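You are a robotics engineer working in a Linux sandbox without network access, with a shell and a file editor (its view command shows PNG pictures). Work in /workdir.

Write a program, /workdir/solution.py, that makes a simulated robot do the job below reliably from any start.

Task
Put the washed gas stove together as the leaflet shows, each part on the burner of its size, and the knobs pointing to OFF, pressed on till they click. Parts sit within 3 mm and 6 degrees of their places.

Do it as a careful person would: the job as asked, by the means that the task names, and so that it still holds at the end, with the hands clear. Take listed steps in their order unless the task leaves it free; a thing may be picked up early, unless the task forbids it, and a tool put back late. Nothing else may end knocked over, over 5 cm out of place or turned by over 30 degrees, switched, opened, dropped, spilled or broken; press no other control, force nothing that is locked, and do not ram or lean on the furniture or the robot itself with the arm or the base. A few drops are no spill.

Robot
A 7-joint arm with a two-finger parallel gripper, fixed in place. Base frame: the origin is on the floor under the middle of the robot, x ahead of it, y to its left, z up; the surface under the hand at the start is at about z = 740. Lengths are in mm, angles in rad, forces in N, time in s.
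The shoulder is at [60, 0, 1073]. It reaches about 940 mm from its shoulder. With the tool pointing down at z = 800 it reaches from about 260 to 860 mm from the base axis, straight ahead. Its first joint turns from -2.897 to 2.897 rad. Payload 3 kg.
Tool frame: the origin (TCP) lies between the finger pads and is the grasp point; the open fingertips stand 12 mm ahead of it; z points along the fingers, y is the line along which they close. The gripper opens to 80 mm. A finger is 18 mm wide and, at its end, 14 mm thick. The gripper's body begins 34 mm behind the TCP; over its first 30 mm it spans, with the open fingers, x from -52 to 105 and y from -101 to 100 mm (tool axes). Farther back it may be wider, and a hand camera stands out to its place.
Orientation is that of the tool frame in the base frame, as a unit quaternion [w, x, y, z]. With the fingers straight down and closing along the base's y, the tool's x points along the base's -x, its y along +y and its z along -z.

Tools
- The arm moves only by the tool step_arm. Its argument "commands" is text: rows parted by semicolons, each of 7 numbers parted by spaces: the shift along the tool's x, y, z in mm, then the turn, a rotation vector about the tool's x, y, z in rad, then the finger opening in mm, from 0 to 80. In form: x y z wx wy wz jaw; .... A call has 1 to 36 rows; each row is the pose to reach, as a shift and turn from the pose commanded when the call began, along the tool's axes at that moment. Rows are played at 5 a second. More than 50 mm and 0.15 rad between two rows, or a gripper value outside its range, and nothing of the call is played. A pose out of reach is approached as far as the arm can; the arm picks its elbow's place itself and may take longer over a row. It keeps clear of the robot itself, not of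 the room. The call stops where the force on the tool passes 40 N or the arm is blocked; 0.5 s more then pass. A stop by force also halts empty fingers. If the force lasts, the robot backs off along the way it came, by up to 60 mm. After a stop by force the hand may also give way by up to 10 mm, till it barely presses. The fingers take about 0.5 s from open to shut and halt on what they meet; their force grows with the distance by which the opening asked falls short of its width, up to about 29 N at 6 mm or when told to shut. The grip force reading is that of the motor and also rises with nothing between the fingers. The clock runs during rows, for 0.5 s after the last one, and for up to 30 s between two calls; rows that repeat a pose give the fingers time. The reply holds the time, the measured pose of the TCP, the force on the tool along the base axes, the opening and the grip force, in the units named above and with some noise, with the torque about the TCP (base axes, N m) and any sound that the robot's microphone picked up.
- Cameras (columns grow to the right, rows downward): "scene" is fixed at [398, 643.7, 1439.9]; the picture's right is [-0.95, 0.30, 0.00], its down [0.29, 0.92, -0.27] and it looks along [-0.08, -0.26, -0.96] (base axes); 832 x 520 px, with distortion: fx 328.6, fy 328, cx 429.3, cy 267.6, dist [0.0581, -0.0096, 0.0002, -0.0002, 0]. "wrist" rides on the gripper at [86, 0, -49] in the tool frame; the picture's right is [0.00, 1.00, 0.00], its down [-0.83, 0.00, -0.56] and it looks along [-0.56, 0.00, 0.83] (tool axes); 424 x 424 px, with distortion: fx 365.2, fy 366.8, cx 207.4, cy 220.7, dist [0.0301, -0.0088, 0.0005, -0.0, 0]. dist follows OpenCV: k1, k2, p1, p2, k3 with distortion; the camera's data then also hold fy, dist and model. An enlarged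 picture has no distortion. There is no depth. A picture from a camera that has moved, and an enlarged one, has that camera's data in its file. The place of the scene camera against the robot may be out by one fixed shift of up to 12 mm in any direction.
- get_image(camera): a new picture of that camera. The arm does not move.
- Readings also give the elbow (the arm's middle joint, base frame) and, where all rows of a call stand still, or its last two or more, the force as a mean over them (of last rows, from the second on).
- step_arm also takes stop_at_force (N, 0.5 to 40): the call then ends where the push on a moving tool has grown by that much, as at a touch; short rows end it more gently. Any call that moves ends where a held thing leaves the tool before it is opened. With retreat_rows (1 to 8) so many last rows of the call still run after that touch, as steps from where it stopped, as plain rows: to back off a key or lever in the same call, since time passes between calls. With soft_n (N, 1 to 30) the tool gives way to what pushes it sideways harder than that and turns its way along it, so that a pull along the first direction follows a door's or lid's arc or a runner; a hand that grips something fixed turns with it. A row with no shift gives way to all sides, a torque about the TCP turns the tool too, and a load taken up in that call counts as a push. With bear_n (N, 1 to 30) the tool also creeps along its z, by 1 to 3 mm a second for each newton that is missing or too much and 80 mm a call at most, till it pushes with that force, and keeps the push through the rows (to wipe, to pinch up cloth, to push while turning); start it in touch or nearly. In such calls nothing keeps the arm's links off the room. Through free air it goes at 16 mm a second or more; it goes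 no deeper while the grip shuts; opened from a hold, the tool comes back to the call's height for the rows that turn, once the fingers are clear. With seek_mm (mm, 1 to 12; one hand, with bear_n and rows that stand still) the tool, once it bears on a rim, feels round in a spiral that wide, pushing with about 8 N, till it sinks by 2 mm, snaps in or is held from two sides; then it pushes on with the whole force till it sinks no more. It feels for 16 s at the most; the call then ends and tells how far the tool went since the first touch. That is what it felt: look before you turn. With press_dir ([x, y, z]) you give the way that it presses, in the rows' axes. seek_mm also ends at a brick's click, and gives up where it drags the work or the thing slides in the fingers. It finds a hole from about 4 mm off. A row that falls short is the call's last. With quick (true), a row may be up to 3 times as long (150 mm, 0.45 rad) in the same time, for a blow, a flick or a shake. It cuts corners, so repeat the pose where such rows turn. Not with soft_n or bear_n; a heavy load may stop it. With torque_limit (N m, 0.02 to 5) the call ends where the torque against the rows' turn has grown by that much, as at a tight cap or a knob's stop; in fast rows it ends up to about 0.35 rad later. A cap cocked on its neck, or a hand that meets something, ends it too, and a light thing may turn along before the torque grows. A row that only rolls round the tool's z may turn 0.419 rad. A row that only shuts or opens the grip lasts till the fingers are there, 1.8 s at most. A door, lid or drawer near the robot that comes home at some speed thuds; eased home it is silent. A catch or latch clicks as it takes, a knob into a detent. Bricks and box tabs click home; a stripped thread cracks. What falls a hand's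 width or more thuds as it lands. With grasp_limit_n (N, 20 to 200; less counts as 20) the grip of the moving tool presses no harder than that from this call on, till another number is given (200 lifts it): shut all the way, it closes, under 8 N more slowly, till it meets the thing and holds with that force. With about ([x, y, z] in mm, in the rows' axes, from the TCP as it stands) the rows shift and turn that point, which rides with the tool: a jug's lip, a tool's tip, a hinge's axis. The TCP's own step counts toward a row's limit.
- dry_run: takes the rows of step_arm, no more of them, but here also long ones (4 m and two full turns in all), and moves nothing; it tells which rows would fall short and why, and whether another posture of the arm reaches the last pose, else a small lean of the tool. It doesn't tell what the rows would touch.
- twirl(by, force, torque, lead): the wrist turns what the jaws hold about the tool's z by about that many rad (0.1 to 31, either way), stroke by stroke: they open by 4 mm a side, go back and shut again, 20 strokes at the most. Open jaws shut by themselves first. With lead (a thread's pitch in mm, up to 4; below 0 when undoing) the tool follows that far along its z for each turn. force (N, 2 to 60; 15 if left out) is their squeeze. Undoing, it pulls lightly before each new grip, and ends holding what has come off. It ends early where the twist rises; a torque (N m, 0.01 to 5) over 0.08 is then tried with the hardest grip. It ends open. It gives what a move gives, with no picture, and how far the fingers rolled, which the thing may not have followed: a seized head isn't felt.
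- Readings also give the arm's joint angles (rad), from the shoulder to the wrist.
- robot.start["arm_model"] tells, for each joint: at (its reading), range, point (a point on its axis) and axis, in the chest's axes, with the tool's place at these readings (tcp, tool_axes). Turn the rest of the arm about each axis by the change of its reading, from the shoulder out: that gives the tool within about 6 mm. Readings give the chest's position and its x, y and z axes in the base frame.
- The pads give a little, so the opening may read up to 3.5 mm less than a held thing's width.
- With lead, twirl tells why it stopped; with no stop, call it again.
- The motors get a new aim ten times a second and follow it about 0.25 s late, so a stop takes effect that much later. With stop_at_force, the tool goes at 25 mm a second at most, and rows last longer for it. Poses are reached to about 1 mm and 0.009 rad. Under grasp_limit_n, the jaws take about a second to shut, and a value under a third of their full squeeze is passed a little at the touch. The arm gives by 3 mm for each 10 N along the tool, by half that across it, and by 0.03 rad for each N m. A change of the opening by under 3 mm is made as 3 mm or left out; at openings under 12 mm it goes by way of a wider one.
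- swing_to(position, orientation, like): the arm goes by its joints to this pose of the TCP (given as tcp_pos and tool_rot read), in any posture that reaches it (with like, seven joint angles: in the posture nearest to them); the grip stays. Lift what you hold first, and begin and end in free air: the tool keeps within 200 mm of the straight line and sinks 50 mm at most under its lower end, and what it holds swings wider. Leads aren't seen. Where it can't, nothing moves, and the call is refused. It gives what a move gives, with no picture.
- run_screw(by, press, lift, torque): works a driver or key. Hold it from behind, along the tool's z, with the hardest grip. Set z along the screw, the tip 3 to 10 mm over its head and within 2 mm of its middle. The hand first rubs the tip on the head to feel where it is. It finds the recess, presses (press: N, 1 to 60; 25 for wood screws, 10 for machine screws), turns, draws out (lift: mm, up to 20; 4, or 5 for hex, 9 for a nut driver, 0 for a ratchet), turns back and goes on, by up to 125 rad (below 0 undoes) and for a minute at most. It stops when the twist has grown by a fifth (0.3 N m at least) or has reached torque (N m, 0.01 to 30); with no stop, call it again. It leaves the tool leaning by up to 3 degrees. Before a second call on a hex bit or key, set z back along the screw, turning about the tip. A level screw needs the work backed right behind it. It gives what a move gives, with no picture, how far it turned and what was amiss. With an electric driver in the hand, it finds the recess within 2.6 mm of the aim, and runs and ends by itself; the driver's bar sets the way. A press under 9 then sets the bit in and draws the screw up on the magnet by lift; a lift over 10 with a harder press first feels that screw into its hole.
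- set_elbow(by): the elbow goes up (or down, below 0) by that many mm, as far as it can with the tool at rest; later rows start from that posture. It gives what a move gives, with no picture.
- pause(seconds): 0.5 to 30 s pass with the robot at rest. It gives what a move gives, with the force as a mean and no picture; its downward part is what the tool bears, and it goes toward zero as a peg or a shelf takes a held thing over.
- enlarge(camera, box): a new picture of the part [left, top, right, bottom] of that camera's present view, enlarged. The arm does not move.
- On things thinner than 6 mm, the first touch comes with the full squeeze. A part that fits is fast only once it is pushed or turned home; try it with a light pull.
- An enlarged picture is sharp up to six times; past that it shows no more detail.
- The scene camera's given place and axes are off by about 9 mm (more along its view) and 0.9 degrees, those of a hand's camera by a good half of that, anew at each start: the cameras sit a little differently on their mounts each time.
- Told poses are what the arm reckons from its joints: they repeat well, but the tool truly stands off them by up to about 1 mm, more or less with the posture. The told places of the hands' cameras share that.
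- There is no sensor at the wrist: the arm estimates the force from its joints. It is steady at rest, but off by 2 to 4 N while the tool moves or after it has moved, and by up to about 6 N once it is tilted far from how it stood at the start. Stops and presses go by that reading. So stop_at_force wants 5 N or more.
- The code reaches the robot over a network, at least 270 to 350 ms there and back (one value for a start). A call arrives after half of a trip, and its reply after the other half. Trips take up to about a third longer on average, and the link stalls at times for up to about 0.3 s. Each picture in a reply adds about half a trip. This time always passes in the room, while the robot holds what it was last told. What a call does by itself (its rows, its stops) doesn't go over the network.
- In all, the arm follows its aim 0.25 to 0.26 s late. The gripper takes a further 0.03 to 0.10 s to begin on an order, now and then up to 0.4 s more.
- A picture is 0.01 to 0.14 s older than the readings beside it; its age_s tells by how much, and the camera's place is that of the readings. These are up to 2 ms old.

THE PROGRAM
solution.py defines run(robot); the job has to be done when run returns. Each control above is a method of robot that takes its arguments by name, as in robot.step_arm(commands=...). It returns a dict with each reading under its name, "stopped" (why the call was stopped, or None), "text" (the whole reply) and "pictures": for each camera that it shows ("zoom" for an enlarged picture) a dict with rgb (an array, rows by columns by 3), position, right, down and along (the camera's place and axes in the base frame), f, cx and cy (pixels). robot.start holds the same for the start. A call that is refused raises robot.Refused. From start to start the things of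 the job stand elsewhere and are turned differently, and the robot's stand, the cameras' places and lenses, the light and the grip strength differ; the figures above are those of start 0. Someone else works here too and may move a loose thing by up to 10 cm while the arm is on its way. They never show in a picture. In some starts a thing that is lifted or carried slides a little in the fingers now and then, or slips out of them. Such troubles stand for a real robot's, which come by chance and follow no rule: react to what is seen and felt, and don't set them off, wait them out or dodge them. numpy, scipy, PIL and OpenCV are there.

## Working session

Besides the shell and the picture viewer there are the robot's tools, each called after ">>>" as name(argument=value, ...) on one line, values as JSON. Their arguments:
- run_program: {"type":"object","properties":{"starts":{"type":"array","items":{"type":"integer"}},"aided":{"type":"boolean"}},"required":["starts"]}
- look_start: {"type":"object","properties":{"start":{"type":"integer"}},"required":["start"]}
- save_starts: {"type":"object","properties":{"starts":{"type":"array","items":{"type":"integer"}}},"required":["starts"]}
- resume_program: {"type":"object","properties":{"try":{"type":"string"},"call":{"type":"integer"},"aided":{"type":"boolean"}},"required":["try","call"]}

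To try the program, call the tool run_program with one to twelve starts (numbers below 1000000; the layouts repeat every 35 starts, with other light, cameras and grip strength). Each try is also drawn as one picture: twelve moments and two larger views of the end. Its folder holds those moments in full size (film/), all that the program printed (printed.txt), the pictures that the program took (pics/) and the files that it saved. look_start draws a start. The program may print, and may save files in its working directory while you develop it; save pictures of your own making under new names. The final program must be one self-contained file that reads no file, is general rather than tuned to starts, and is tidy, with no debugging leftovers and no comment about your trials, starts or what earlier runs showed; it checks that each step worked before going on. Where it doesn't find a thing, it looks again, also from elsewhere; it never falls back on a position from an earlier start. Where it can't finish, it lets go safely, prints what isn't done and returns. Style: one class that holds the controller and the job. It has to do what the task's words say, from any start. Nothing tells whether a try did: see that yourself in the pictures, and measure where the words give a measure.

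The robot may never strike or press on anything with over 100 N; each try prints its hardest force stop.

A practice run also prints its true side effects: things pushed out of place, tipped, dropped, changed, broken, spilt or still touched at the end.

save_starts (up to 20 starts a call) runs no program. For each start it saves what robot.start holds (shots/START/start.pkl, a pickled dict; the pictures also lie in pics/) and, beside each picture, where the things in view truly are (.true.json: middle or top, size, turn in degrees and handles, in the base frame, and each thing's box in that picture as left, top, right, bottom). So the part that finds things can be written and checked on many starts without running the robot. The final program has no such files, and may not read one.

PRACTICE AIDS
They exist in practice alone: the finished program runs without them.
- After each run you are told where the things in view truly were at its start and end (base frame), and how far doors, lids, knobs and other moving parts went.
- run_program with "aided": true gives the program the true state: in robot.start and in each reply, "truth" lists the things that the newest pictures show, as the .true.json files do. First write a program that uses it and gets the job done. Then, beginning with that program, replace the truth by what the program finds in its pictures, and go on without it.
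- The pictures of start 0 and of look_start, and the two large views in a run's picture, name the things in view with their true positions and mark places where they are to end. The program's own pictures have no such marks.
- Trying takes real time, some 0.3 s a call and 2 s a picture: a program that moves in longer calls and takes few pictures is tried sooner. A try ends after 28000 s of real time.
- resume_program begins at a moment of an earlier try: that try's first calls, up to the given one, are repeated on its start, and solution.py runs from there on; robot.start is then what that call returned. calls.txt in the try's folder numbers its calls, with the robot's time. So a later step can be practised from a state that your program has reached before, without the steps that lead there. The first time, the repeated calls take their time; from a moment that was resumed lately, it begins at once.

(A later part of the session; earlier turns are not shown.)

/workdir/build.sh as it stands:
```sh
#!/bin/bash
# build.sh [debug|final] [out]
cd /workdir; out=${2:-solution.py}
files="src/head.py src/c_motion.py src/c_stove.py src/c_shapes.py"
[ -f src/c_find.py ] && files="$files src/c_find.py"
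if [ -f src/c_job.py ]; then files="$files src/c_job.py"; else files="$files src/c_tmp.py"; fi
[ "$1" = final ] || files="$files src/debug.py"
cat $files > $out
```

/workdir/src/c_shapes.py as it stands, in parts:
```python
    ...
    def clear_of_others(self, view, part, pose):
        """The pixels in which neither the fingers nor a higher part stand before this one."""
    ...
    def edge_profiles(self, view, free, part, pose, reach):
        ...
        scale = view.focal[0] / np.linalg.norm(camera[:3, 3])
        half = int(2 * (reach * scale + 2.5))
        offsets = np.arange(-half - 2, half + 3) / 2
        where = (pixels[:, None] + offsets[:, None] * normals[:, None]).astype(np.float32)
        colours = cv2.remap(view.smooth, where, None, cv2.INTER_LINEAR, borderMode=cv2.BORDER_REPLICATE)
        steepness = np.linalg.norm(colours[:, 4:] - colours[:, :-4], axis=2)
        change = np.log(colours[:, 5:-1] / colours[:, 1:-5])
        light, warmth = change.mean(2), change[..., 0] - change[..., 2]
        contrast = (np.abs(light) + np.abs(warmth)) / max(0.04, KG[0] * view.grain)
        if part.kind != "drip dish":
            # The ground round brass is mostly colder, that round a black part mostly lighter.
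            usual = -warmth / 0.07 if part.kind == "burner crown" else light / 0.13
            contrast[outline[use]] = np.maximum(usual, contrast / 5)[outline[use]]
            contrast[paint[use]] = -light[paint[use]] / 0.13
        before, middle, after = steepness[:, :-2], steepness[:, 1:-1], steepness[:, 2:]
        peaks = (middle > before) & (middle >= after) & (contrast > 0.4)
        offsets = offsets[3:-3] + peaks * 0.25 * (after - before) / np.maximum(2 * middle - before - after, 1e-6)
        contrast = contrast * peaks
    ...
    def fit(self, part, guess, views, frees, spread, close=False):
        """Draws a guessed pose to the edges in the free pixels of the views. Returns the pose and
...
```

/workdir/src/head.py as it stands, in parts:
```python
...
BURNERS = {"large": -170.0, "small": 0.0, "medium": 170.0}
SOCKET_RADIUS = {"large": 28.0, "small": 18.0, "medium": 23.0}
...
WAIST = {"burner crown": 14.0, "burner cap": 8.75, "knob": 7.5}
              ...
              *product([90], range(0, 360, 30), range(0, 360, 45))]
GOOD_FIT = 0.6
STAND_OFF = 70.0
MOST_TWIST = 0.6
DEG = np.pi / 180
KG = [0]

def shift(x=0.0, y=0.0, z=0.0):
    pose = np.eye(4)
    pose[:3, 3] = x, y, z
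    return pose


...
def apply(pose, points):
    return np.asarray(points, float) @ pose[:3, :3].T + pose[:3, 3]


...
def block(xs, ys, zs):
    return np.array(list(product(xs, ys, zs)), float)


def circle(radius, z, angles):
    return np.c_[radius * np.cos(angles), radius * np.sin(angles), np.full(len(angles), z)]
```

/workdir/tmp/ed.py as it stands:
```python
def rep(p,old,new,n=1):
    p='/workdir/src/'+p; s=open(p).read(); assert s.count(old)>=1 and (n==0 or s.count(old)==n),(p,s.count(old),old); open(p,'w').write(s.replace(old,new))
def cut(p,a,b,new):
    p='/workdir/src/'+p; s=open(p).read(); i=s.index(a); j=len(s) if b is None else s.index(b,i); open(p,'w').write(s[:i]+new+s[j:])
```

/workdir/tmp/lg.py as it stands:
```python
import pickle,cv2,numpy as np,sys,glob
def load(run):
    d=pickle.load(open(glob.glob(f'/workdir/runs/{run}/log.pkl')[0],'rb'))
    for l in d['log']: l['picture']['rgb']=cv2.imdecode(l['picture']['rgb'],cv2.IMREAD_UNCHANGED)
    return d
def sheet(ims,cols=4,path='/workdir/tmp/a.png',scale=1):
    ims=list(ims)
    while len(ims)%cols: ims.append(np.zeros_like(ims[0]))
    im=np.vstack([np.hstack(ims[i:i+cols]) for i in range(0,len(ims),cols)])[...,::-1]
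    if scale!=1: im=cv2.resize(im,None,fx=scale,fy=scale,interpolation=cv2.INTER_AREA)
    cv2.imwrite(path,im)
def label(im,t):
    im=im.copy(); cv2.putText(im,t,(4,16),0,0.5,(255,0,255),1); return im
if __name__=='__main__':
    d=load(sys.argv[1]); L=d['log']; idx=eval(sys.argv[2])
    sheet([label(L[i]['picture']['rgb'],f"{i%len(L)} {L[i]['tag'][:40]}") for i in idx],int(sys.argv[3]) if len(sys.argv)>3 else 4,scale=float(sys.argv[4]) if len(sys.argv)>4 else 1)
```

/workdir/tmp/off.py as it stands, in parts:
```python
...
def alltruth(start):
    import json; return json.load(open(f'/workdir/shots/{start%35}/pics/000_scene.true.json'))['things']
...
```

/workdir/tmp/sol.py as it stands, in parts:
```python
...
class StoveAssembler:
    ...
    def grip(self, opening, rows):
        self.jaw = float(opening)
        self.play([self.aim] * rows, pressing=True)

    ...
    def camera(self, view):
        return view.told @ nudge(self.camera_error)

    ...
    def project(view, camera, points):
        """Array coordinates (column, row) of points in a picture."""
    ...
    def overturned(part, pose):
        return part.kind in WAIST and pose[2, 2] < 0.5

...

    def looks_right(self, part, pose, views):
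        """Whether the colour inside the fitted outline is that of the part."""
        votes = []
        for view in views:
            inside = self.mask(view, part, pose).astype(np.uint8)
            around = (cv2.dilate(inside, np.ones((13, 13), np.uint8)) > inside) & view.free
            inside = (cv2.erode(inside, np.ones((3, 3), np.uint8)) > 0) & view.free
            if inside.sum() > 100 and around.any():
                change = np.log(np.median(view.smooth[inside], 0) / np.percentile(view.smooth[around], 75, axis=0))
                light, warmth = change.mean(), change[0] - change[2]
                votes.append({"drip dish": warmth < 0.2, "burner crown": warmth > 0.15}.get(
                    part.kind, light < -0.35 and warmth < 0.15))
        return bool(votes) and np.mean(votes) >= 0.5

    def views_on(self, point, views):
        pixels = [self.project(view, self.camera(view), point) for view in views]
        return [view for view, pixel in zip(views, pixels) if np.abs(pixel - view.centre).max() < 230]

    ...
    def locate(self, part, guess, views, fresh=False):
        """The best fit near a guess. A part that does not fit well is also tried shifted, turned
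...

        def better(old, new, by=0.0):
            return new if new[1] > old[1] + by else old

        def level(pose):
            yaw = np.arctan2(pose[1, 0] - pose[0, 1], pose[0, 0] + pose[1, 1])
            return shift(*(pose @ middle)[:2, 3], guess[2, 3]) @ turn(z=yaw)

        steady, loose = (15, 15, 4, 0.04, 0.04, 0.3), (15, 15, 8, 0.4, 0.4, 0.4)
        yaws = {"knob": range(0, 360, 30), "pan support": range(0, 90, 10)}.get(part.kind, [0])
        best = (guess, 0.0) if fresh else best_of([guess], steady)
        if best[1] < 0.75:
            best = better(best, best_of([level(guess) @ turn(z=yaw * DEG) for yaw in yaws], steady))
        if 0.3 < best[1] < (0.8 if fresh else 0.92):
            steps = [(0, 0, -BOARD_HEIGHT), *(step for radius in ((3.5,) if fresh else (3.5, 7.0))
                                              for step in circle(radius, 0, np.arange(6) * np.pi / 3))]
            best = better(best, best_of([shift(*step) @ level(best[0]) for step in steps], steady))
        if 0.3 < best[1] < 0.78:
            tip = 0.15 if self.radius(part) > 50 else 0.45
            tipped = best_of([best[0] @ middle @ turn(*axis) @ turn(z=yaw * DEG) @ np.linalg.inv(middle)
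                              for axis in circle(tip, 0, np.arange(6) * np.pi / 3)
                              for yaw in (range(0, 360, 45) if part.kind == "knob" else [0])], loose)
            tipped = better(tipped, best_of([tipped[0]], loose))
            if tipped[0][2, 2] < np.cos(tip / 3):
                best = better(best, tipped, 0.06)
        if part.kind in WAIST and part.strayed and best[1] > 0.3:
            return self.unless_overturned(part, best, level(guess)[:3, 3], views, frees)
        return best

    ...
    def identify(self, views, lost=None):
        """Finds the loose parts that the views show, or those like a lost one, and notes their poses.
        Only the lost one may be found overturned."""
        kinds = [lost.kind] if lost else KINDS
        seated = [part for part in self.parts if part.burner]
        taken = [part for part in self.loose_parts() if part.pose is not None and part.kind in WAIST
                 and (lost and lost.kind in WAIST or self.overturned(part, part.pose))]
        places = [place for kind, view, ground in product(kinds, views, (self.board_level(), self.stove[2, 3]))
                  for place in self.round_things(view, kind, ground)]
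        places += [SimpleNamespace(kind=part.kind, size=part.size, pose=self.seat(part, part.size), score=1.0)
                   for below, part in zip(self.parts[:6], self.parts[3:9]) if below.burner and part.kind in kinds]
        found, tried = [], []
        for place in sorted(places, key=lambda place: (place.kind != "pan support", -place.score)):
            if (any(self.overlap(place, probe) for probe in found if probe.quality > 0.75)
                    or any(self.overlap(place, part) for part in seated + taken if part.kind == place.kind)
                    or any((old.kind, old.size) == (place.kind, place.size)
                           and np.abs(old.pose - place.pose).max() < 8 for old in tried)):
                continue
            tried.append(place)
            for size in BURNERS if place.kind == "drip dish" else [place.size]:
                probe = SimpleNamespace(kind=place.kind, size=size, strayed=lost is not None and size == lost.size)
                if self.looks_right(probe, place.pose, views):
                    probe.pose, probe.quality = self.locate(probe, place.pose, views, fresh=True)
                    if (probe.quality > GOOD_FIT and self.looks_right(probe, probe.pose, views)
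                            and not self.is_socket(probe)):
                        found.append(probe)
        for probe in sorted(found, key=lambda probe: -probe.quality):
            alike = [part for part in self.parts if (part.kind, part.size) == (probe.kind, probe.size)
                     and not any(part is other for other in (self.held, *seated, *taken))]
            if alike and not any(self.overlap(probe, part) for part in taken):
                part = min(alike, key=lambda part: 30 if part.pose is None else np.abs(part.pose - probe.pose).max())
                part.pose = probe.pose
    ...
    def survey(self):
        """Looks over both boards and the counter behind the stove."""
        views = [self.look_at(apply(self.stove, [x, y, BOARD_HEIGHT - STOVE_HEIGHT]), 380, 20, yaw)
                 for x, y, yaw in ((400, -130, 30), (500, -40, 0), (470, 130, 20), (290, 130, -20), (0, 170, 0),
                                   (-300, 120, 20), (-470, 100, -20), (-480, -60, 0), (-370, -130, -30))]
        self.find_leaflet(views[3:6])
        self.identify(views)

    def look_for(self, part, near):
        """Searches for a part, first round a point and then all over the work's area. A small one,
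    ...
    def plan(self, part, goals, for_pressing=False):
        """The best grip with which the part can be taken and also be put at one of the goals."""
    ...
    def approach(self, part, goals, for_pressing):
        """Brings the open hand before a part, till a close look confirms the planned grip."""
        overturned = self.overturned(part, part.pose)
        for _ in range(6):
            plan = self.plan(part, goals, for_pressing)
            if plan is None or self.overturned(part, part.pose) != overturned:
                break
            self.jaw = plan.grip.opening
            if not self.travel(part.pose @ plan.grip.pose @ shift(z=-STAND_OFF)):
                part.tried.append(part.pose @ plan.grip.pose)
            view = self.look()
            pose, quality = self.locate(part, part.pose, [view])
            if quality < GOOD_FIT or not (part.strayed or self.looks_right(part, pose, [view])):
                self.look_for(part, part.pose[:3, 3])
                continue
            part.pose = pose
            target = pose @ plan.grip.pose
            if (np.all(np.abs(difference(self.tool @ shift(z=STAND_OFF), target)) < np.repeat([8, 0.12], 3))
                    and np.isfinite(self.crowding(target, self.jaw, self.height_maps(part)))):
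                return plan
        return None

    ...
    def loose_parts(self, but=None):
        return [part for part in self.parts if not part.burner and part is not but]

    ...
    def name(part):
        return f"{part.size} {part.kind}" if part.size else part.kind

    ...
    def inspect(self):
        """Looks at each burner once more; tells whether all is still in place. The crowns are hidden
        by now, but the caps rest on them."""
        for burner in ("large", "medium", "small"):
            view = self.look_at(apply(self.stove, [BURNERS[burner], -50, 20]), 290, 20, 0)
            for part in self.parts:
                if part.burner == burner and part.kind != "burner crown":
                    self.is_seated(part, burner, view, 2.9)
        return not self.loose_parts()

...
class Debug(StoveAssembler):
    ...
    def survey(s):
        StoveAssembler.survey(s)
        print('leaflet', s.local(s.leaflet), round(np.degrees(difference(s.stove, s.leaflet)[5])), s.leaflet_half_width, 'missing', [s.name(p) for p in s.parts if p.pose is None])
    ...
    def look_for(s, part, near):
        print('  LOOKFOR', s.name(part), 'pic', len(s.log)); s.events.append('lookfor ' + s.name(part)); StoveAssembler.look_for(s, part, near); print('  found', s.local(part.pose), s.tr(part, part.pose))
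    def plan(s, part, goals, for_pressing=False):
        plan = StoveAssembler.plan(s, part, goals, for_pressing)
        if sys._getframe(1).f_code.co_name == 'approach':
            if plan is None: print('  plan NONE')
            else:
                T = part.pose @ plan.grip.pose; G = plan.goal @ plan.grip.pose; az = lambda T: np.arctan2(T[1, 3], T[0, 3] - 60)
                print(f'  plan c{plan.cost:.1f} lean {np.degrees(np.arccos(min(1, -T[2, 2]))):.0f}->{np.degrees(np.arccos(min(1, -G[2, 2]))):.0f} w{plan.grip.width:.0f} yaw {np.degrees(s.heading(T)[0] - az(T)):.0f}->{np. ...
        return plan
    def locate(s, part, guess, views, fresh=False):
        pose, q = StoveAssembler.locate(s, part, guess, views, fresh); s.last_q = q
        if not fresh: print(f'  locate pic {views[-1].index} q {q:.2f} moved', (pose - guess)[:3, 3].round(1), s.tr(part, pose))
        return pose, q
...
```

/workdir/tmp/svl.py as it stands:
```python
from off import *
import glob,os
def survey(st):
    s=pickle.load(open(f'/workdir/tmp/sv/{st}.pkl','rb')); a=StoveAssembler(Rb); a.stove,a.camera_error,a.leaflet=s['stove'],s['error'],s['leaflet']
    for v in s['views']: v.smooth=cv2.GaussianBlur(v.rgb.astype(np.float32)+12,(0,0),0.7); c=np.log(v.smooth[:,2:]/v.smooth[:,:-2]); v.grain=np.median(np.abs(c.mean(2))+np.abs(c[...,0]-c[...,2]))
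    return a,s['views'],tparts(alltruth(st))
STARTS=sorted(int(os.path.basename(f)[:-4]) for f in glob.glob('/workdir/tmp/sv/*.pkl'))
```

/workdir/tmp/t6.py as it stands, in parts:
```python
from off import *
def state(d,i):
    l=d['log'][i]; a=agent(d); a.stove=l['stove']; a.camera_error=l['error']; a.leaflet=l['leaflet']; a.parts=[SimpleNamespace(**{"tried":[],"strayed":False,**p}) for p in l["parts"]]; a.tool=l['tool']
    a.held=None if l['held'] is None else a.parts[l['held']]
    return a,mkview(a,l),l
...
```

```bash
cd /workdir/tmp; export OMP_NUM_THREADS=1; python3 - <<'E'
from ed import *
rep('c_find.py','''    def looks_right(self, part, pose, views):
''','''    def dish_holes(self, pose, views):
        """Searches near a pose for the dark seam round the hole of a dish. Gives for each size the
        pose that suits it best, and by how much its seam is fainter than the plainest."""
        steps = np.arange(-15, 16, 1.5)
        offsets = block(steps, steps, [0])
        rings = np.vstack([circle(radius + gap, 1.25, np.arange(48) * np.pi / 24)
                           for gap, radius in product((-2, 1, 4), SOCKET_RADIUS.values())])
        points, sectors = apply(pose, offsets[:, None] + rings), (len(offsets), 3, len(SOCKET_RADIUS), 6, 8)
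        total, count = np.zeros((2, len(offsets), len(SOCKET_RADIUS)))
        for view in self.views_on(pose[:3, 3], views):
            pixels = self.project(view, self.camera(view), points).astype(np.float32)
            seen = cv2.remap(view.free.astype(np.uint8), pixels, None, cv2.INTER_NEAREST).reshape(sectors).all((1, 4))
            light = cv2.remap(np.log(view.smooth).mean(2), pixels, None, cv2.INTER_LINEAR).reshape(sectors).mean(4)
            total += np.sum(seen * np.tanh((light[:, 0] - 2 * light[:, 1] + light[:, 2]) / 0.2), 2)
            count += seen.sum(2)
        seams = total / np.maximum(count, 6)
        return {size: (pose @ shift(*offsets[seam.argmax()]), seams.max() - seam.max())
                for size, seam in zip(SOCKET_RADIUS, seams.T)}

    def looks_right(self, part, pose, views):
''')
rep('c_find.py','''            for size in BURNERS if place.kind == "drip dish" else [place.size]:
                probe = SimpleNamespace(kind=place.kind, size=size, strayed=lost is not None and size == lost.size)
                if self.looks_right(probe, place.pose, views):
                    probe.pose, probe.quality = self.locate(probe, place.pose, views, fresh=True)
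''','''            sizes = self.dish_holes(place.pose, views) if place.kind == "drip dish" else {place.size: (place.pose, 0)}
            for size, (guess, doubt) in sizes.items():
                probe = SimpleNamespace(kind=place.kind, size=size, strayed=lost is not None and size == lost.size)
                if self.looks_right(probe, guess, views):
                    probe.pose, quality = self.locate(probe, guess, views, fresh=True)
                    probe.quality = quality - doubt
''')
rep('c_find.py','''        taken = [part for part in self.loose_parts() if part.pose is not None and part.kind in WAIST
                 and (lost and lost.kind in WAIST or self.overturned(part, part.pose))]
''','''        taken = [part for part in self.loose_parts() if part.pose is not None
                 and (lost and (part.kind in WAIST) == (lost.kind in WAIST) or self.overturned(part, part.pose))]
''')
rep('head.py','KG = [0]','KG = [2.5]')
E
../build.sh debug tmp/sol.py
cat > t66.py <<'E'
from svl import *
for st in STARTS[int(sys.argv[1])::2]:
    a,V,T=survey(st); t0=time.time(); a.identify(V); out=[]
    for p in a.parts:
        if p.pose is None: out.append('MISSING '+a.name(p)); continue
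        c=[t for t in T if t.kind==p.kind and (t.size==p.size or p.size is None)]
        e=min([np.linalg.norm((t.pose-p.pose)[:2,3]) for t in c]+[999])
        if e>5: out.append((a.name(p),round(float(e))))
    print(st,out,round(time.time()-t0),flush=True)
E
(python3 t66.py 0 > r66_0.txt & python3 t66.py 1 > r66_1.txt; wait) & sleep 570; cat r66_?.txt | wc -l; grep -hv '\[\]' r66_?.txt
```

```text
61
4 [('knob', 6)] 13
11 [('knob', 6), ('knob', 5)] 16
13 [('knob', 5)] 15
21 [('knob', 6)] 16
38 [('small burner crown', 6)] 18
45 [('small burner crown', 6)] 20
108 [('small burner crown', 6)] 18
3 [('small burner crown', 7)] 18
22 [('knob', 120)] 15
37 [('knob', 6)] 17
39 [('knob', 6)] 15
46 [('knob', 5), ('knob', 5)] 21
48 [('knob', 6)] 18
54 [('small burner crown', 7)] 21
109 [('knob', 6)] 29
```

```bash
cd /workdir/tmp; pgrep -af t66 | head -3; cat r66_?.txt | wc -l; grep -hv '\[\]' r66_?.txt | grep -vE "^[0-9]+ \[(\('(knob|small burner crown)', [5-7]\),? ?)+\]"; cmp ../solution.py final_v2.py && echo "solution = final_v2"; diff <(cat ../src_bak_c7/{head,c_motion,c_stove,c_shapes,c_find,c_job}.py) <(cat ../src/{head,c_motion,c_stove,c_shapes,c_find,c_job}.py) | grep -c '^[<>]'
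```

```text
87
22 [('knob', 120)] 15
127 [('knob', 120)] 18
solution = final_v2
36
```

```bash
cd /workdir/tmp; export OMP_NUM_THREADS=1; sleep 75; cat r66_?.txt | wc -l; grep -hE "dish|MISSING" r66_?.txt; python3 -c "
from off import *
print([ (t['name'],t['centre']) for t in alltruth(22) if 'knob' in t['name']])"
cat > t67.py <<'E'
from t6 import *
import glob,os
R=[];H=[]
runs=[os.path.basename(os.path.dirname(r)) for r in sorted(glob.glob('/workdir/runs/0[23]*/log.pkl'))]
runs=[r for r in runs if r[:3] in('020','021','022','034','039')][int(sys.argv[1])::2]
for run in runs:
    d=load(run)
    for i,l in enumerate(d['log'][:-1]):
        tag=l['tag'].split('<')[0]
        if tag not in('approach','still_there','check_load','install') or run=='039_start132' and i>26: continue
        a,v,l=state(d,i); n=[SimpleNamespace(**q) for q in d['log'][i+1]['parts']]
        if tag=='check_load':
            k=l['held']
            if d['log'][i+1]['held']!=k: continue
            pose=a.tool@n[k].in_hand
        else:
            ahead=(a.tool@shift(z={'approach':70,'still_there':26,'install':70}[tag]))[:3,3]
            c=[(abs(np.linalg.norm((p.pose[:3,3]-ahead)[:2])-{'drip dish':61,'pan support':43}.get(p.kind,0))+abs(p.pose[2,3]+{'pan support':45}.get(p.kind,12)-ahead[2]),j) for j,p in enumerate(n) if p.pose is not None and (tag!='install' or p.burner and not l['parts'][j]['burner'])]
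            if not c or min(c)[0]>25: continue
            k=min(c)[1]; pose=n[k].pose
        part=a.parts[k]; free=v.free if tag=='check_load' else a.clear_of_others(v,part,pose); q=[]
        for kg in (0,2.5):
            sol.KG[0]=kg; q.append(a.fit(part,pose,[v],[free],(4,4,3,.06,.06,.05),tag in('still_there','check_load'))[1])
        R.append((part.kind,tag,*q))
        if part.kind=='drip dish' and tag in('approach','install') and q[1]>0.55:
            h=a.dish_holes(pose,[v]); H.append((run,i,tag,h[part.size][1],min(h[s][1] for s in h if s!=part.size)))
pickle.dump((R,H),open(f'r67_{sys.argv[1]}.pkl','wb'))
E
(python3 t67.py 0 & python3 t67.py 1; wait); python3 - <<'E'
import pickle,numpy as np
A=[pickle.load(open(f'/workdir/tmp/r67_{i}.pkl','rb')) for i in (0,1)]; R=A[0][0]+A[1][0]; H=A[0][1]+A[1][1]
for k in sorted({r[:2] for r in R}):
    q=np.array([r[2:] for r in R if r[:2]==k and r[2]>0.55]); print(k,len(q),np.percentile(q[:,0],[0,5,50]).round(2),np.percentile(q[:,1],[0,5,50]).round(2),'worst drop',(q[:,0]-q[:,1]).max().round(2))
for tag in('approach','install'):
    h=[x for x in H if x[2]==tag]; print(tag,len(h),'wrong',[(x[0],x[1],round(float(x[3]),2)) for x in h if x[3]>0][:8],sum(x[3]>0 for x in h),'margin',np.percentile([x[4] for x in h],[0,5,25,50]).round(2))
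E
```

```text
95
[('stove knob', [590.0, 145.0, 761.0]), ('stove knob', [666.0, -505.0, 761.0])]
('burner cap', 'approach') 93 [0.67 0.78 0.88] [0.67 0.77 0.88] worst drop 0.04
('burner cap', 'check_load') 100 [0.57 0.67 0.87] [0.57 0.67 0.86] worst drop 0.1
('burner cap', 'install') 82 [0.56 0.7  0.86] [0.47 0.59 0.83] worst drop 0.31
('burner cap', 'still_there') 90 [0.72 0.78 0.88] [0.71 0.76 0.88] worst drop 0.05
('burner crown', 'approach') 87 [0.91 0.92 0.96] [0.88 0.92 0.96] worst drop 0.04
('burner crown', 'check_load') 87 [0.85 0.96 0.98] [0.83 0.96 0.98] worst drop 0.01
('burner crown', 'install') 87 [0.92 0.93 0.96] [0.91 0.93 0.96] worst drop 0.01
('burner crown', 'still_there') 87 [0.92 0.94 0.98] [0.91 0.93 0.98] worst drop 0.03
('drip dish', 'approach') 97 [0.86 0.88 0.91] [0.84 0.86 0.91] worst drop 0.06
('drip dish', 'check_load') 89 [0.82 0.86 0.93] [0.8  0.84 0.92] worst drop 0.07
('drip dish', 'install') 88 [0.65 0.78 0.83] [0.61 0.76 0.81] worst drop 0.14
('drip dish', 'still_there') 90 [0.85 0.87 0.92] [0.81 0.86 0.91] worst drop 0.07
('knob', 'approach') 139 [0.84 0.88 0.94] [0.84 0.87 0.94] worst drop 0.02
('knob', 'check_load') 143 [0.76 0.87 0.98] [0.76 0.87 0.98] worst drop 0.01
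('knob', 'install') 85 [0.85 0.87 0.91] [0.85 0.86 0.9 ] worst drop 0.02
('knob', 'still_there') 136 [0.69 0.83 0.93] [0.69 0.83 0.93] worst drop 0.02
('pan support', 'approach') 92 [0.73 0.75 0.78] [0.68 0.72 0.77] worst drop 0.07
('pan support', 'check_load') 91 [0.63 0.65 0.69] [0.63 0.64 0.68] worst drop 0.07
('pan support', 'install') 87 [0.7  0.71 0.73] [0.67 0.68 0.71] worst drop 0.06
('pan support', 'still_there') 90 [0.7  0.71 0.74] [0.69 0.7  0.74] worst drop 0.04
approach 97 wrong [('020_start4', 35, 0.01), ('021_start20', 35, 0.02), ('021_start22', 29, 0.16), ('022_start65', 30, 0.05), ('020_start11', 35, 0.01), ('020_start13', 24, 0.19), ('020_start13', 34, 0.1), ('021_start23', 35, 0.0)] 17 margin [0.   0.   0.04 0.32]
install 88 wrong [('020_start10', 29, 0.15), ('020_start10', 39, 0.14), ('020_start12', 29, 0.25), ('020_start12', 37, 0.21), ('020_start14', 26, 0.31), ('020_start14', 36, 0.22), ('020_start4', 29, 0.25), ('020_start4', 39, 0.12)] 58 margin [0. 0. 0. 0.]
```

```bash
cd /workdir/tmp; export OMP_NUM_THREADS=1; python3 - <<'E'
from ed import *
rep('c_shapes.py','''        contrast = (np.abs(light) + np.abs(warmth)) / max(0.04, KG[0] * view.grain)
''','''        faintest = max(0.04, 2.5 * view.grain) if part.kind == "drip dish" else 0.04
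        contrast = (np.abs(light) + np.abs(warmth)) / faintest
''')
rep('head.py','KG = [2.5]\n','')
E
../build.sh debug tmp/sol.py
cat > t68.py <<'E'
from t6 import *
from svl import survey,STARTS
import glob,os
half=int(sys.argv[1]); R=[]
def cues(a,pose,V,frees,size,tag,run,i):
    h=a.dish_holes(pose,V); row=[]
    for s in [size]+[s for s in BURNERS if s!=size]:
        pr=SimpleNamespace(kind='drip dish',size=s,strayed=False)
        row.append((a.fit(pr,pose,V,frees,(15,15,4,.04,.04,.3))[1],h[s][1]))
    R.append((tag,run,i,np.array(row)))
runs=[os.path.basename(os.path.dirname(r)) for r in sorted(glob.glob('/workdir/runs/0[123]*/log.pkl'))]
for run in [r for r in runs if r[:3]>='020'][half::2]:
    d=load(run)
    for i,l in enumerate(d['log'][:60]):
        tag=l['tag'].split('<')[0]
        if tag not in('approach','install') or run=='039_start132' and i>27 or i+1>=len(d['log']): continue
        a,v,l=state(d,i); n=[SimpleNamespace(**q) for q in d['log'][i+1]['parts']]; ahead=(a.tool@shift(z=70))[:3,3]
        c=[(abs(np.linalg.norm((p.pose[:3,3]-ahead)[:2])-61)+abs(p.pose[2,3]+12-ahead[2]),j) for j,p in enumerate(n[:3]) if p.pose is not None and (p.burner and not l['parts'][j]['burner'] if tag=='install' else not p.burner)]
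        if not c or min(c)[0]>12: continue
        k=min(c)[1]; size='medium' if (run,i)==('039_start132',27) else n[k].size
        cues(a,n[k].pose,[v],[a.clear_of_others(v,a.parts[k],n[k].pose)],size,tag,run,i)
for st in STARTS[half::2]:
    a,V,T=survey(st)
    for t in T:
        if t.kind=='drip dish':
            for j,v in enumerate(V):
                if np.abs(a.project(v,a.camera(v),t.pose[:3,3])-v.centre).max()<165: cues(a,t.pose,[v],[v.free],t.size,'single',st,j)
pickle.dump(R,open(f'r68_{half}.pkl','wb'))
E
(python3 t68.py 0 & python3 t68.py 1; wait); cat > t69.py <<'E'
import pickle,numpy as np
R=sum((pickle.load(open(f'/workdir/tmp/r68_{i}.pkl','rb')) for i in (0,1)),[])
for tag in('single','approach','install'):
    X=[r for r in R if r[0]==tag and r[3][:,0].max()>0.6]
    for w in (0,0.25,0.5,1):
        s=np.array([r[3][:,0]-w*r[3][:,1] for r in X]); m=s[:,0]-s[:,1:].max(1)
        print(tag,len(X),'w',w,'wrong',(m<=0).sum(),'margin',np.percentile(m,[0,1,5,50]).round(2),'own',np.percentile(s[:,0],[0,1,5]).round(2))
print([r[3].round(2).tolist() for r in R if r[1]=='039_start132' and r[2]==27])
E
python3 t69.py
```

```text
single 605 w 0 wrong 49 margin [-0.07 -0.05 -0.01  0.13] own [0.62 0.66 0.72]
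single 605 w 0.25 wrong 4 margin [-0.02  0.01  0.06  0.19] own [0.62 0.66 0.72]
single 605 w 0.5 wrong 0 margin [0.03 0.08 0.12 0.24] own [0.62 0.66 0.72]
single 605 w 1 wrong 0 margin [0.01 0.1  0.2  0.37] own [0.62 0.66 0.71]
approach 141 w 0 wrong 0 margin [0.06 0.09 0.12 0.19] own [0.81 0.83 0.85]
approach 141 w 0.25 wrong 0 margin [0.14 0.15 0.16 0.28] own [0.81 0.83 0.84]
approach 141 w 0.5 wrong 0 margin [0.11 0.12 0.15 0.34] own [0.8  0.81 0.84]
approach 141 w 1 wrong 0 margin [0.03 0.03 0.14 0.5 ] own [0.71 0.73 0.81]
install 128 w 0 wrong 15 margin [-0.09 -0.06 -0.01  0.06] own [0.54 0.56 0.75]
install 128 w 0.25 wrong 50 margin [-0.12 -0.1  -0.07  0.03] own [0.5  0.54 0.69]
install 128 w 0.5 wrong 64 margin [-0.15 -0.15 -0.13 -0.  ] own [0.46 0.51 0.62]
install 128 w 1 wrong 79 margin [-0.31 -0.31 -0.28 -0.09] own [0.38 0.43 0.48]
[[[0.84, 0.0], [0.65, 0.57], [0.67, 0.61]]]
```

```bash
cd /workdir/tmp; export OMP_NUM_THREADS=1; python3 - <<'E'
from ed import *
rep('c_find.py','''        """Searches near a pose for the dark seam round the hole of a dish. Gives for each size the
        pose that suits it best, and by how much its seam is fainter than the plainest."""
''','''        """Searches near a pose for the dark seam round the hole of a dish. Gives for each size the
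        pose that suits it best, and a doubt that grows as its seam is fainter than the plainest.
        A socket hides the seam, but then tells the size itself."""
        for size, x in BURNERS.items():
            if np.linalg.norm((pose - self.stove @ shift(x))[:2, 3]) < 15:
                return {size: (pose, 0.0)}
''')
rep('c_find.py','''seams.max() - seam.max())
                for size, seam in zip(SOCKET_RADIUS, seams.T)}
''','''(seams.max() - seam.max()) / 2)
                for size, seam in zip(SOCKET_RADIUS, seams.T)}

    def true_dish(self, part, pose, view):
        """Of the loose dishes, the one whose size best suits a close view."""
        sizes, free = self.dish_holes(pose, [view]), self.clear_of_others(view, part, pose)
        dishes = [dish for dish in self.loose_parts() if dish.kind == part.kind and dish.size in sizes]
        return max(dishes, default=part,
                   key=lambda dish: self.fit(dish, pose, [view], [free], LYING_FLAT)[1] - sizes[dish.size][1])
''')
rep('c_find.py','''(lost and (part.kind in WAIST) == (lost.kind in WAIST) or''','''(lost and part.kind in LOOKALIKES[lost.kind] or''')
rep('c_find.py','''        steady, loose = (15, 15, 4, 0.04, 0.04, 0.3), (15, 15, 8, 0.4, 0.4, 0.4)
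''','')
s=open('/workdir/src/c_find.py').read()
s=s.replace(', steady)',', LYING_FLAT)').replace(', loose)',', LYING_ASKEW)')
open('/workdir/src/c_find.py','w').write(s)
rep('head.py','''GOOD_FIT = 0.6
''','''LOOKALIKES = {"drip dish": ["pan support"], "pan support": [], **dict.fromkeys(WAIST, list(WAIST))}
# How far a part may be off a guessed pose, along and about the base's axes.
LYING_FLAT, LYING_ASKEW = (15, 15, 4, 0.04, 0.04, 0.3), (15, 15, 8, 0.4, 0.4, 0.4)
GOOD_FIT = 0.6
''')
rep('c_job.py','''            part.pose = pose
            target = pose @ plan.grip.pose
''','''            found = self.true_dish(part, pose, view) if part.kind == "drip dish" else part
            found.pose = pose
            if found is not part:
                self.look_for(part, pose[:3, 3])
                continue
            target = pose @ plan.grip.pose
''')
rep('c_job.py','''        """Looks at each burner once more; tells whether all is still in place. The crowns are hidden
        by now, but the caps rest on them."""
''','''        """Looks at each burner once more; tells whether all is still in place. Dishes and crowns are
        largely hidden by now, but the supports enclose the dishes and the caps rest on the crowns."""
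''')
rep('c_job.py','''part.kind != "burner crown":
                    self.is_seated''','''part.kind not in ("drip dish", "burner crown"):
                    self.is_seated''')
E
grep -n "steady\|LYING_" ../src/c_find.py | cut -c1-140; ../build.sh debug tmp/sol.py; ../build.sh final tmp/fin.py; awk 'length>120' fin.py | wc -l
cat > t70.py <<'E'
from svl import *
for st in (132,138,103,68,24,120,63,10):
    a,V,T=survey(st); a.identify(V)
    print(st,[None if p.pose is None else round(float(min(np.linalg.norm((t.pose-p.pose)[:2,3]) for t in T if (t.kind,t.size)==(p.kind,p.size))),1) for p in a.parts[:3]],sum(p.pose is None for p in a.parts))
E
python3 t70.py
cat > ../src/exp5.py <<'E'

class Debug(Debug):
    """mislabels the dishes after the survey, to exercise the size check"""
    def survey(s):
        super().survey(); n = int(s.robot.start['pictures']['wrist']['rgb'].sum()) % 3; L, S, M = s.parts[:3]
        if n == 0: S.pose, M.pose = M.pose, None
        elif n == 1: S.pose, M.pose = M.pose, S.pose
        else: L.pose, M.pose, S.pose = M.pose, S.pose, L.pose
        s.events.append(f'mislabel {n}')
    def install(s, part, burner):
        if part.kind != 'drip dish': raise RuntimeError('dishes done')
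        return super().install(part, burner)
E
cat sol.py ../src/exp5.py > ../solution.py; python3 -c "import ast;ast.parse(open('../solution.py').read())" && echo built
```

```text
99:                   key=lambda dish: self.fit(dish, pose, [view], [free], LYING_FLAT)[1] - sizes[dish.size][1])
195:        best = (guess, 0.0) if fresh else best_of([guess], LYING_FLAT)
197:            best = better(best, best_of([level(guess) @ turn(z=yaw * DEG) for yaw in yaws], LYING_FLAT))
201:            best = better(best, best_of([shift(*step) @ level(best[0]) for step in steps], LYING_FLAT))
206:                              for yaw in (range(0, 360, 45) if part.kind == "knob" else [0])], LYING_ASKEW)
207:            tipped = better(tipped, best_of([tipped[0]], LYING_ASKEW))
0
132 [0.5, 0.5, 0.9] 0
138 [1.3, 1.4, 1.7] 0
103 [1.9, 1.7, 1.3] 0
68 [1.1, 1.0, 0.4] 0
24 [1.6, 1.5, 1.4] 0
120 [0.9, 0.8, 0.7] 0
63 [0.8, 0.8, 0.6] 0
10 [0.9, 1.1, 1.2] 0
built
```

>>> run_program(starts=[132,138,45,48], aided=true)

```text
start 132: the program ran to its end; ended at 288 s after 104 calls; force stops 0; side effects: none; picture: runs/040_start132/film.png
truly, at the start (base frame, mm): gas stove middle [488.0, 318.0, 782.0], turned -45.0 degrees; large drip dish middle [910.0, -19.0, 754.0], turned -45.0 degrees; large burner crown middle [293.0, 689.0, 758.0], turned -45.0 degrees; large burner cap middle [803.0, 46.0, 755.0], turned -45.0 degrees; pan support middle [49.0, 629.0, 775.0], turned -45.0 degrees; small drip dish middle [800.0, -129.0, 754.0], turned -45.0 degrees; small burner crown middle [78.0, 496.0, 758.0], turned -161.0 degrees; small burner cap middle [782.0, 170.0, 755.0], turned 35.0 degrees; pan support middle [226.0, 573.0, 775.0], turned -30.0 degrees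; medium drip dish middle [668.0, -62.0, 754.0], turned -45.0 degrees; medium burner crown middle [164.0, 454.0, 758.0], turned -45.0 degrees; medium burner cap middle [728.0, 106.0, 755.0], turned -45.0 degrees; pan support middle [170.0, 750.0, 775.0], turned -15.0 degrees; stove knob middle [350.0, 626.0, 761.0], turned -45.0 degrees; stove knob middle [907.0, 155.0, 761.0], turned 54.0 degrees; stove knob middle [880.0, 88.0, 761.0], turned -54.0 degrees
truly, at the end (base frame, mm): gas stove middle [488.0, 318.0, 782.0], turned -45.0 degrees; large drip dish middle [387.0, 457.0, 812.0], turned -174.0 degrees; large burner crown middle [293.0, 689.0, 758.0], turned -45.0 degrees; large burner cap middle [803.0, 46.0, 755.0], turned -45.0 degrees; pan support middle [49.0, 629.0, 775.0], turned -45.0 degrees; small drip dish middle [506.0, 337.0, 812.0], turned -126.0 degrees; small burner crown middle [78.0, 496.0, 758.0], turned -161.0 degrees; small burner cap middle [782.0, 170.0, 755.0], turned 35.0 degrees; pan support middle [226.0, 573.0, 775.0], turned -30.0 degrees; medium drip dish middle [627.0, 216.0, 812.0], turned -90.0 degrees; medium burner crown middle [164.0, 454.0, 758.0], turned -45.0 degrees; medium burner cap middle [728.0, 106.0, 755.0], turned -45.0 degrees; pan support middle [170.0, 750.0, 775.0], turned -15.0 degrees; stove knob middle [350.0, 626.0, 761.0], turned -45.0 degrees; stove knob middle [907.0, 155.0, 761.0], turned 54.0 degrees; stove knob middle [880.0, 88.0, 761.0], turned -54.0 degrees
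 Not done: large burner crown, small burner crown, medium burner crown, large burner cap, small burner cap, medium burner cap, pan support, pan support, pan support, knob, knob, knob mislabel 2, lookfor large dish x1
calls 104 pics 43 sim 287.8 cpu 45

start 138: the program ran to its end; ended at 275 s after 102 calls; force stops 0; side effects: none; picture: runs/040_start138/film.png
truly, at the start (base frame, mm): gas stove middle [488.0, 248.0, 782.0], turned -45.0 degrees; large drip dish middle [910.0, -90.0, 754.0], turned -45.0 degrees; large burner crown middle [293.0, 619.0, 758.0], turned -45.0 degrees; large burner cap middle [803.0, -25.0, 755.0], turned -45.0 degrees; pan support middle [49.0, 559.0, 775.0], turned -45.0 degrees; small drip dish middle [790.0, -199.0, 754.0], turned -46.0 degrees; small burner crown middle [123.0, 423.0, 758.0], turned -58.0 degrees; small burner cap middle [792.0, 85.0, 755.0], turned -45.0 degrees; pan support middle [226.0, 502.0, 775.0], turned -30.0 degrees; medium drip dish middle [682.0, -88.0, 754.0], turned -45.0 degrees; medium burner crown middle [161.0, 358.0, 758.0], turned 33.0 degrees; medium burner cap middle [726.0, 49.0, 755.0], turned -56.0 degrees; pan support middle [170.0, 679.0, 775.0], turned -15.0 degrees; stove knob middle [357.0, 571.0, 761.0], turned 175.0 degrees; stove knob middle [818.0, 188.0, 759.0], turned -57.0 degrees; stove knob middle [901.0, 130.0, 759.0], turned -117.0 degrees
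truly, at the end (base frame, mm): gas stove middle [488.0, 248.0, 782.0], turned -45.0 degrees; large drip dish middle [386.0, 388.0, 812.0], turned 126.0 degrees; large burner crown middle [293.0, 619.0, 758.0], turned -45.0 degrees; large burner cap middle [803.0, -25.0, 755.0], turned -45.0 degrees; pan support middle [49.0, 559.0, 775.0], turned -45.0 degrees; small drip dish middle [506.0, 267.0, 812.0], turned -141.0 degrees; small burner crown middle [123.0, 423.0, 758.0], turned -58.0 degrees; small burner cap middle [792.0, 85.0, 755.0], turned -45.0 degrees; pan support middle [226.0, 502.0, 775.0], turned -30.0 degrees; medium drip dish middle [627.0, 146.0, 812.0], turned -21.0 degrees; medium burner crown middle [161.0, 358.0, 758.0], turned 33.0 degrees; medium burner cap middle [726.0, 49.0, 755.0], turned -56.0 degrees; pan support middle [170.0, 679.0, 775.0], turned -15.0 degrees; stove knob middle [357.0, 571.0, 761.0], turned 175.0 degrees; stove knob middle [817.0, 188.0, 759.0], turned -57.0 degrees; stove knob middle [901.0, 130.0, 759.0], turned -117.0 degrees
 Not done: large burner crown, small burner crown, medium burner crown, large burner cap, small burner cap, medium burner cap, pan support, pan support, pan support, knob, knob, knob mislabel 2, lookfor large dish x1
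calls 102 pics 43 sim 274.7 cpu 46

start 45: the program ran to its end; ended at 304 s after 113 calls; force stops 0; side effects: none; picture: runs/040_start45/film.png
truly, at the start (base frame, mm): gas stove middle [401.0, 370.0, 782.0], turned -45.0 degrees; large drip dish middle [839.0, 52.0, 754.0], turned -45.0 degrees; large burner crown middle [223.0, 760.0, 758.0], turned -45.0 degrees; large burner cap middle [732.0, 117.0, 755.0], turned -45.0 degrees; pan support middle [-21.0, 700.0, 775.0], turned -45.0 degrees; small drip dish middle [730.0, -58.0, 754.0], turned -45.0 degrees; small burner crown middle [3.0, 549.0, 754.0], turned -99.0 degrees; small burner cap middle [742.0, 209.0, 755.0], turned 54.0 degrees; pan support middle [156.0, 643.0, 775.0], turned -30.0 degrees; medium drip dish middle [612.0, 53.0, 754.0], turned -45.0 degrees; medium burner crown middle [93.0, 525.0, 758.0], turned -45.0 degrees; medium burner cap middle [658.0, 177.0, 755.0], turned -45.0 degrees; pan support middle [99.0, 820.0, 775.0], turned -15.0 degrees; stove knob middle [279.0, 697.0, 761.0], turned -45.0 degrees; stove knob middle [874.0, 206.0, 761.0], turned 13.0 degrees; stove knob middle [753.0, 352.0, 753.0], turned 68.0 degrees
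truly, at the end (base frame, mm): gas stove middle [401.0, 370.0, 782.0], turned -45.0 degrees; large drip dish middle [301.0, 511.0, 812.0], turned -160.0 degrees; large burner crown middle [223.0, 760.0, 758.0], turned -45.0 degrees; pan support middle [-21.0, 700.0, 775.0], turned -45.0 degrees; small drip dish middle [419.0, 389.0, 812.0], turned -127.0 degrees; small burner crown middle [3.0, 549.0, 754.0], turned -99.0 degrees; pan support middle [156.0, 643.0, 775.0], turned -30.0 degrees; medium drip dish middle [539.0, 267.0, 812.0], turned -59.0 degrees; medium burner crown middle [93.0, 525.0, 758.0], turned -45.0 degrees; pan support middle [99.0, 820.0, 775.0], turned -15.0 degrees; stove knob middle [279.0, 697.0, 761.0], turned -45.0 degrees; stove knob middle [753.0, 352.0, 753.0], turned 68.0 degrees; stove leaflet middle [633.0, 641.0, 873.0], turned -52.0 degrees; drip dish board middle [742.0, 85.0, 744.0], turned -45.0 degrees
 Not done: large burner crown, small burner crown, medium burner crown, large burner cap, small burner cap, medium burner cap, pan support, pan support, pan support, knob, knob, knob mislabel 2, lookfor large dish x1
calls 113 pics 46 sim 303.4 cpu 51

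start 48: the program ran to its end; ended at 295 s after 108 calls; force stops 0; side effects: none; picture: runs/040_start48/film.png
truly, at the start (base frame, mm): gas stove middle [470.0, -170.0, 782.0], turned -90.0 degrees; large drip dish middle [530.0, -707.0, 754.0], turned -90.0 degrees; large burner crown middle [595.0, 230.0, 758.0], turned -90.0 degrees; large burner cap middle [500.0, -585.0, 755.0], turned -90.0 degrees; pan support middle [380.0, 360.0, 775.0], turned -90.0 degrees; small drip dish middle [375.0, -707.0, 754.0], turned -90.0 degrees; small burner crown middle [313.0, 239.0, 758.0], turned -15.0 degrees; small burner cap middle [570.0, -473.0, 755.0], turned 2.0 degrees; pan support middle [465.0, 195.0, 775.0], turned -75.0 degrees; medium drip dish middle [345.0, -540.0, 754.0], turned -93.0 degrees; medium burner crown middle [337.0, 155.0, 758.0], turned -90.0 degrees; medium burner cap middle [476.0, -477.0, 755.0], turned -170.0 degrees; pan support middle [550.0, 360.0, 775.0], turned -60.0 degrees; stove knob middle [590.0, 145.0, 761.0], turned -90.0 degrees; stove knob middle [678.0, -593.0, 759.0], turned -106.0 degrees; stove knob middle [600.0, -547.0, 761.0], turned -69.0 degrees
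truly, at the end (base frame, mm): gas stove middle [470.0, -170.0, 782.0], turned -90.0 degrees; large burner cap middle [500.0, -585.0, 755.0], turned -90.0 degrees; pan support middle [380.0, 360.0, 775.0], turned -90.0 degrees; small drip dish middle [496.0, -170.0, 812.0], turned 15.0 degrees; small burner crown middle [313.0, 239.0, 758.0], turned -15.0 degrees; small burner cap middle [570.0, -473.0, 755.0], turned 2.0 degrees; medium drip dish middle [496.0, -340.0, 812.0], turned -123.0 degrees; medium burner cap middle [476.0, -477.0, 755.0], turned -170.0 degrees; pan support middle [550.0, 360.0, 775.0], turned -60.0 degrees; stove knob middle [678.0, -593.0, 759.0], turned -106.0 degrees; stove knob middle [600.0, -547.0, 761.0], turned -69.0 degrees; drip dish board middle [485.0, -615.0, 744.0], turned -90.0 degrees; stove leaflet middle [788.0, -179.0, 873.0], turned -77.0 degrees
 Not done: large burner crown, small burner crown, medium burner crown, large burner cap, small burner cap, medium burner cap, pan support, pan support, pan support, knob, knob, knob mislabel 2, lookfor large dish x1
calls 108 pics 45 sim 294.5 cpu 48
```

```bash
cd /workdir && cat build.sh && cp -r src src_bak_c8 && ./build.sh final && wc solution.py && python -m pyflakes solution.py 2>&1 | head; grep -n "KG\b" solution.py | head; grep -n "truth\|open(\|pickle\|imwrite" solution.py | head
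```

```text
#!/bin/bash
# build.sh [debug|final] [out]
cd /workdir; out=${2:-solution.py}
files="src/head.py src/c_motion.py src/c_stove.py src/c_shapes.py"
[ -f src/c_find.py ] && files="$files src/c_find.py"
if [ -f src/c_job.py ]; then files="$files src/c_job.py"; else files="$files src/c_tmp.py"; fi
[ "$1" = final ] || files="$files src/debug.py"
cat $files > $out
 1458  9680 81447 solution.py
python3.13: No module named pyflakes
```

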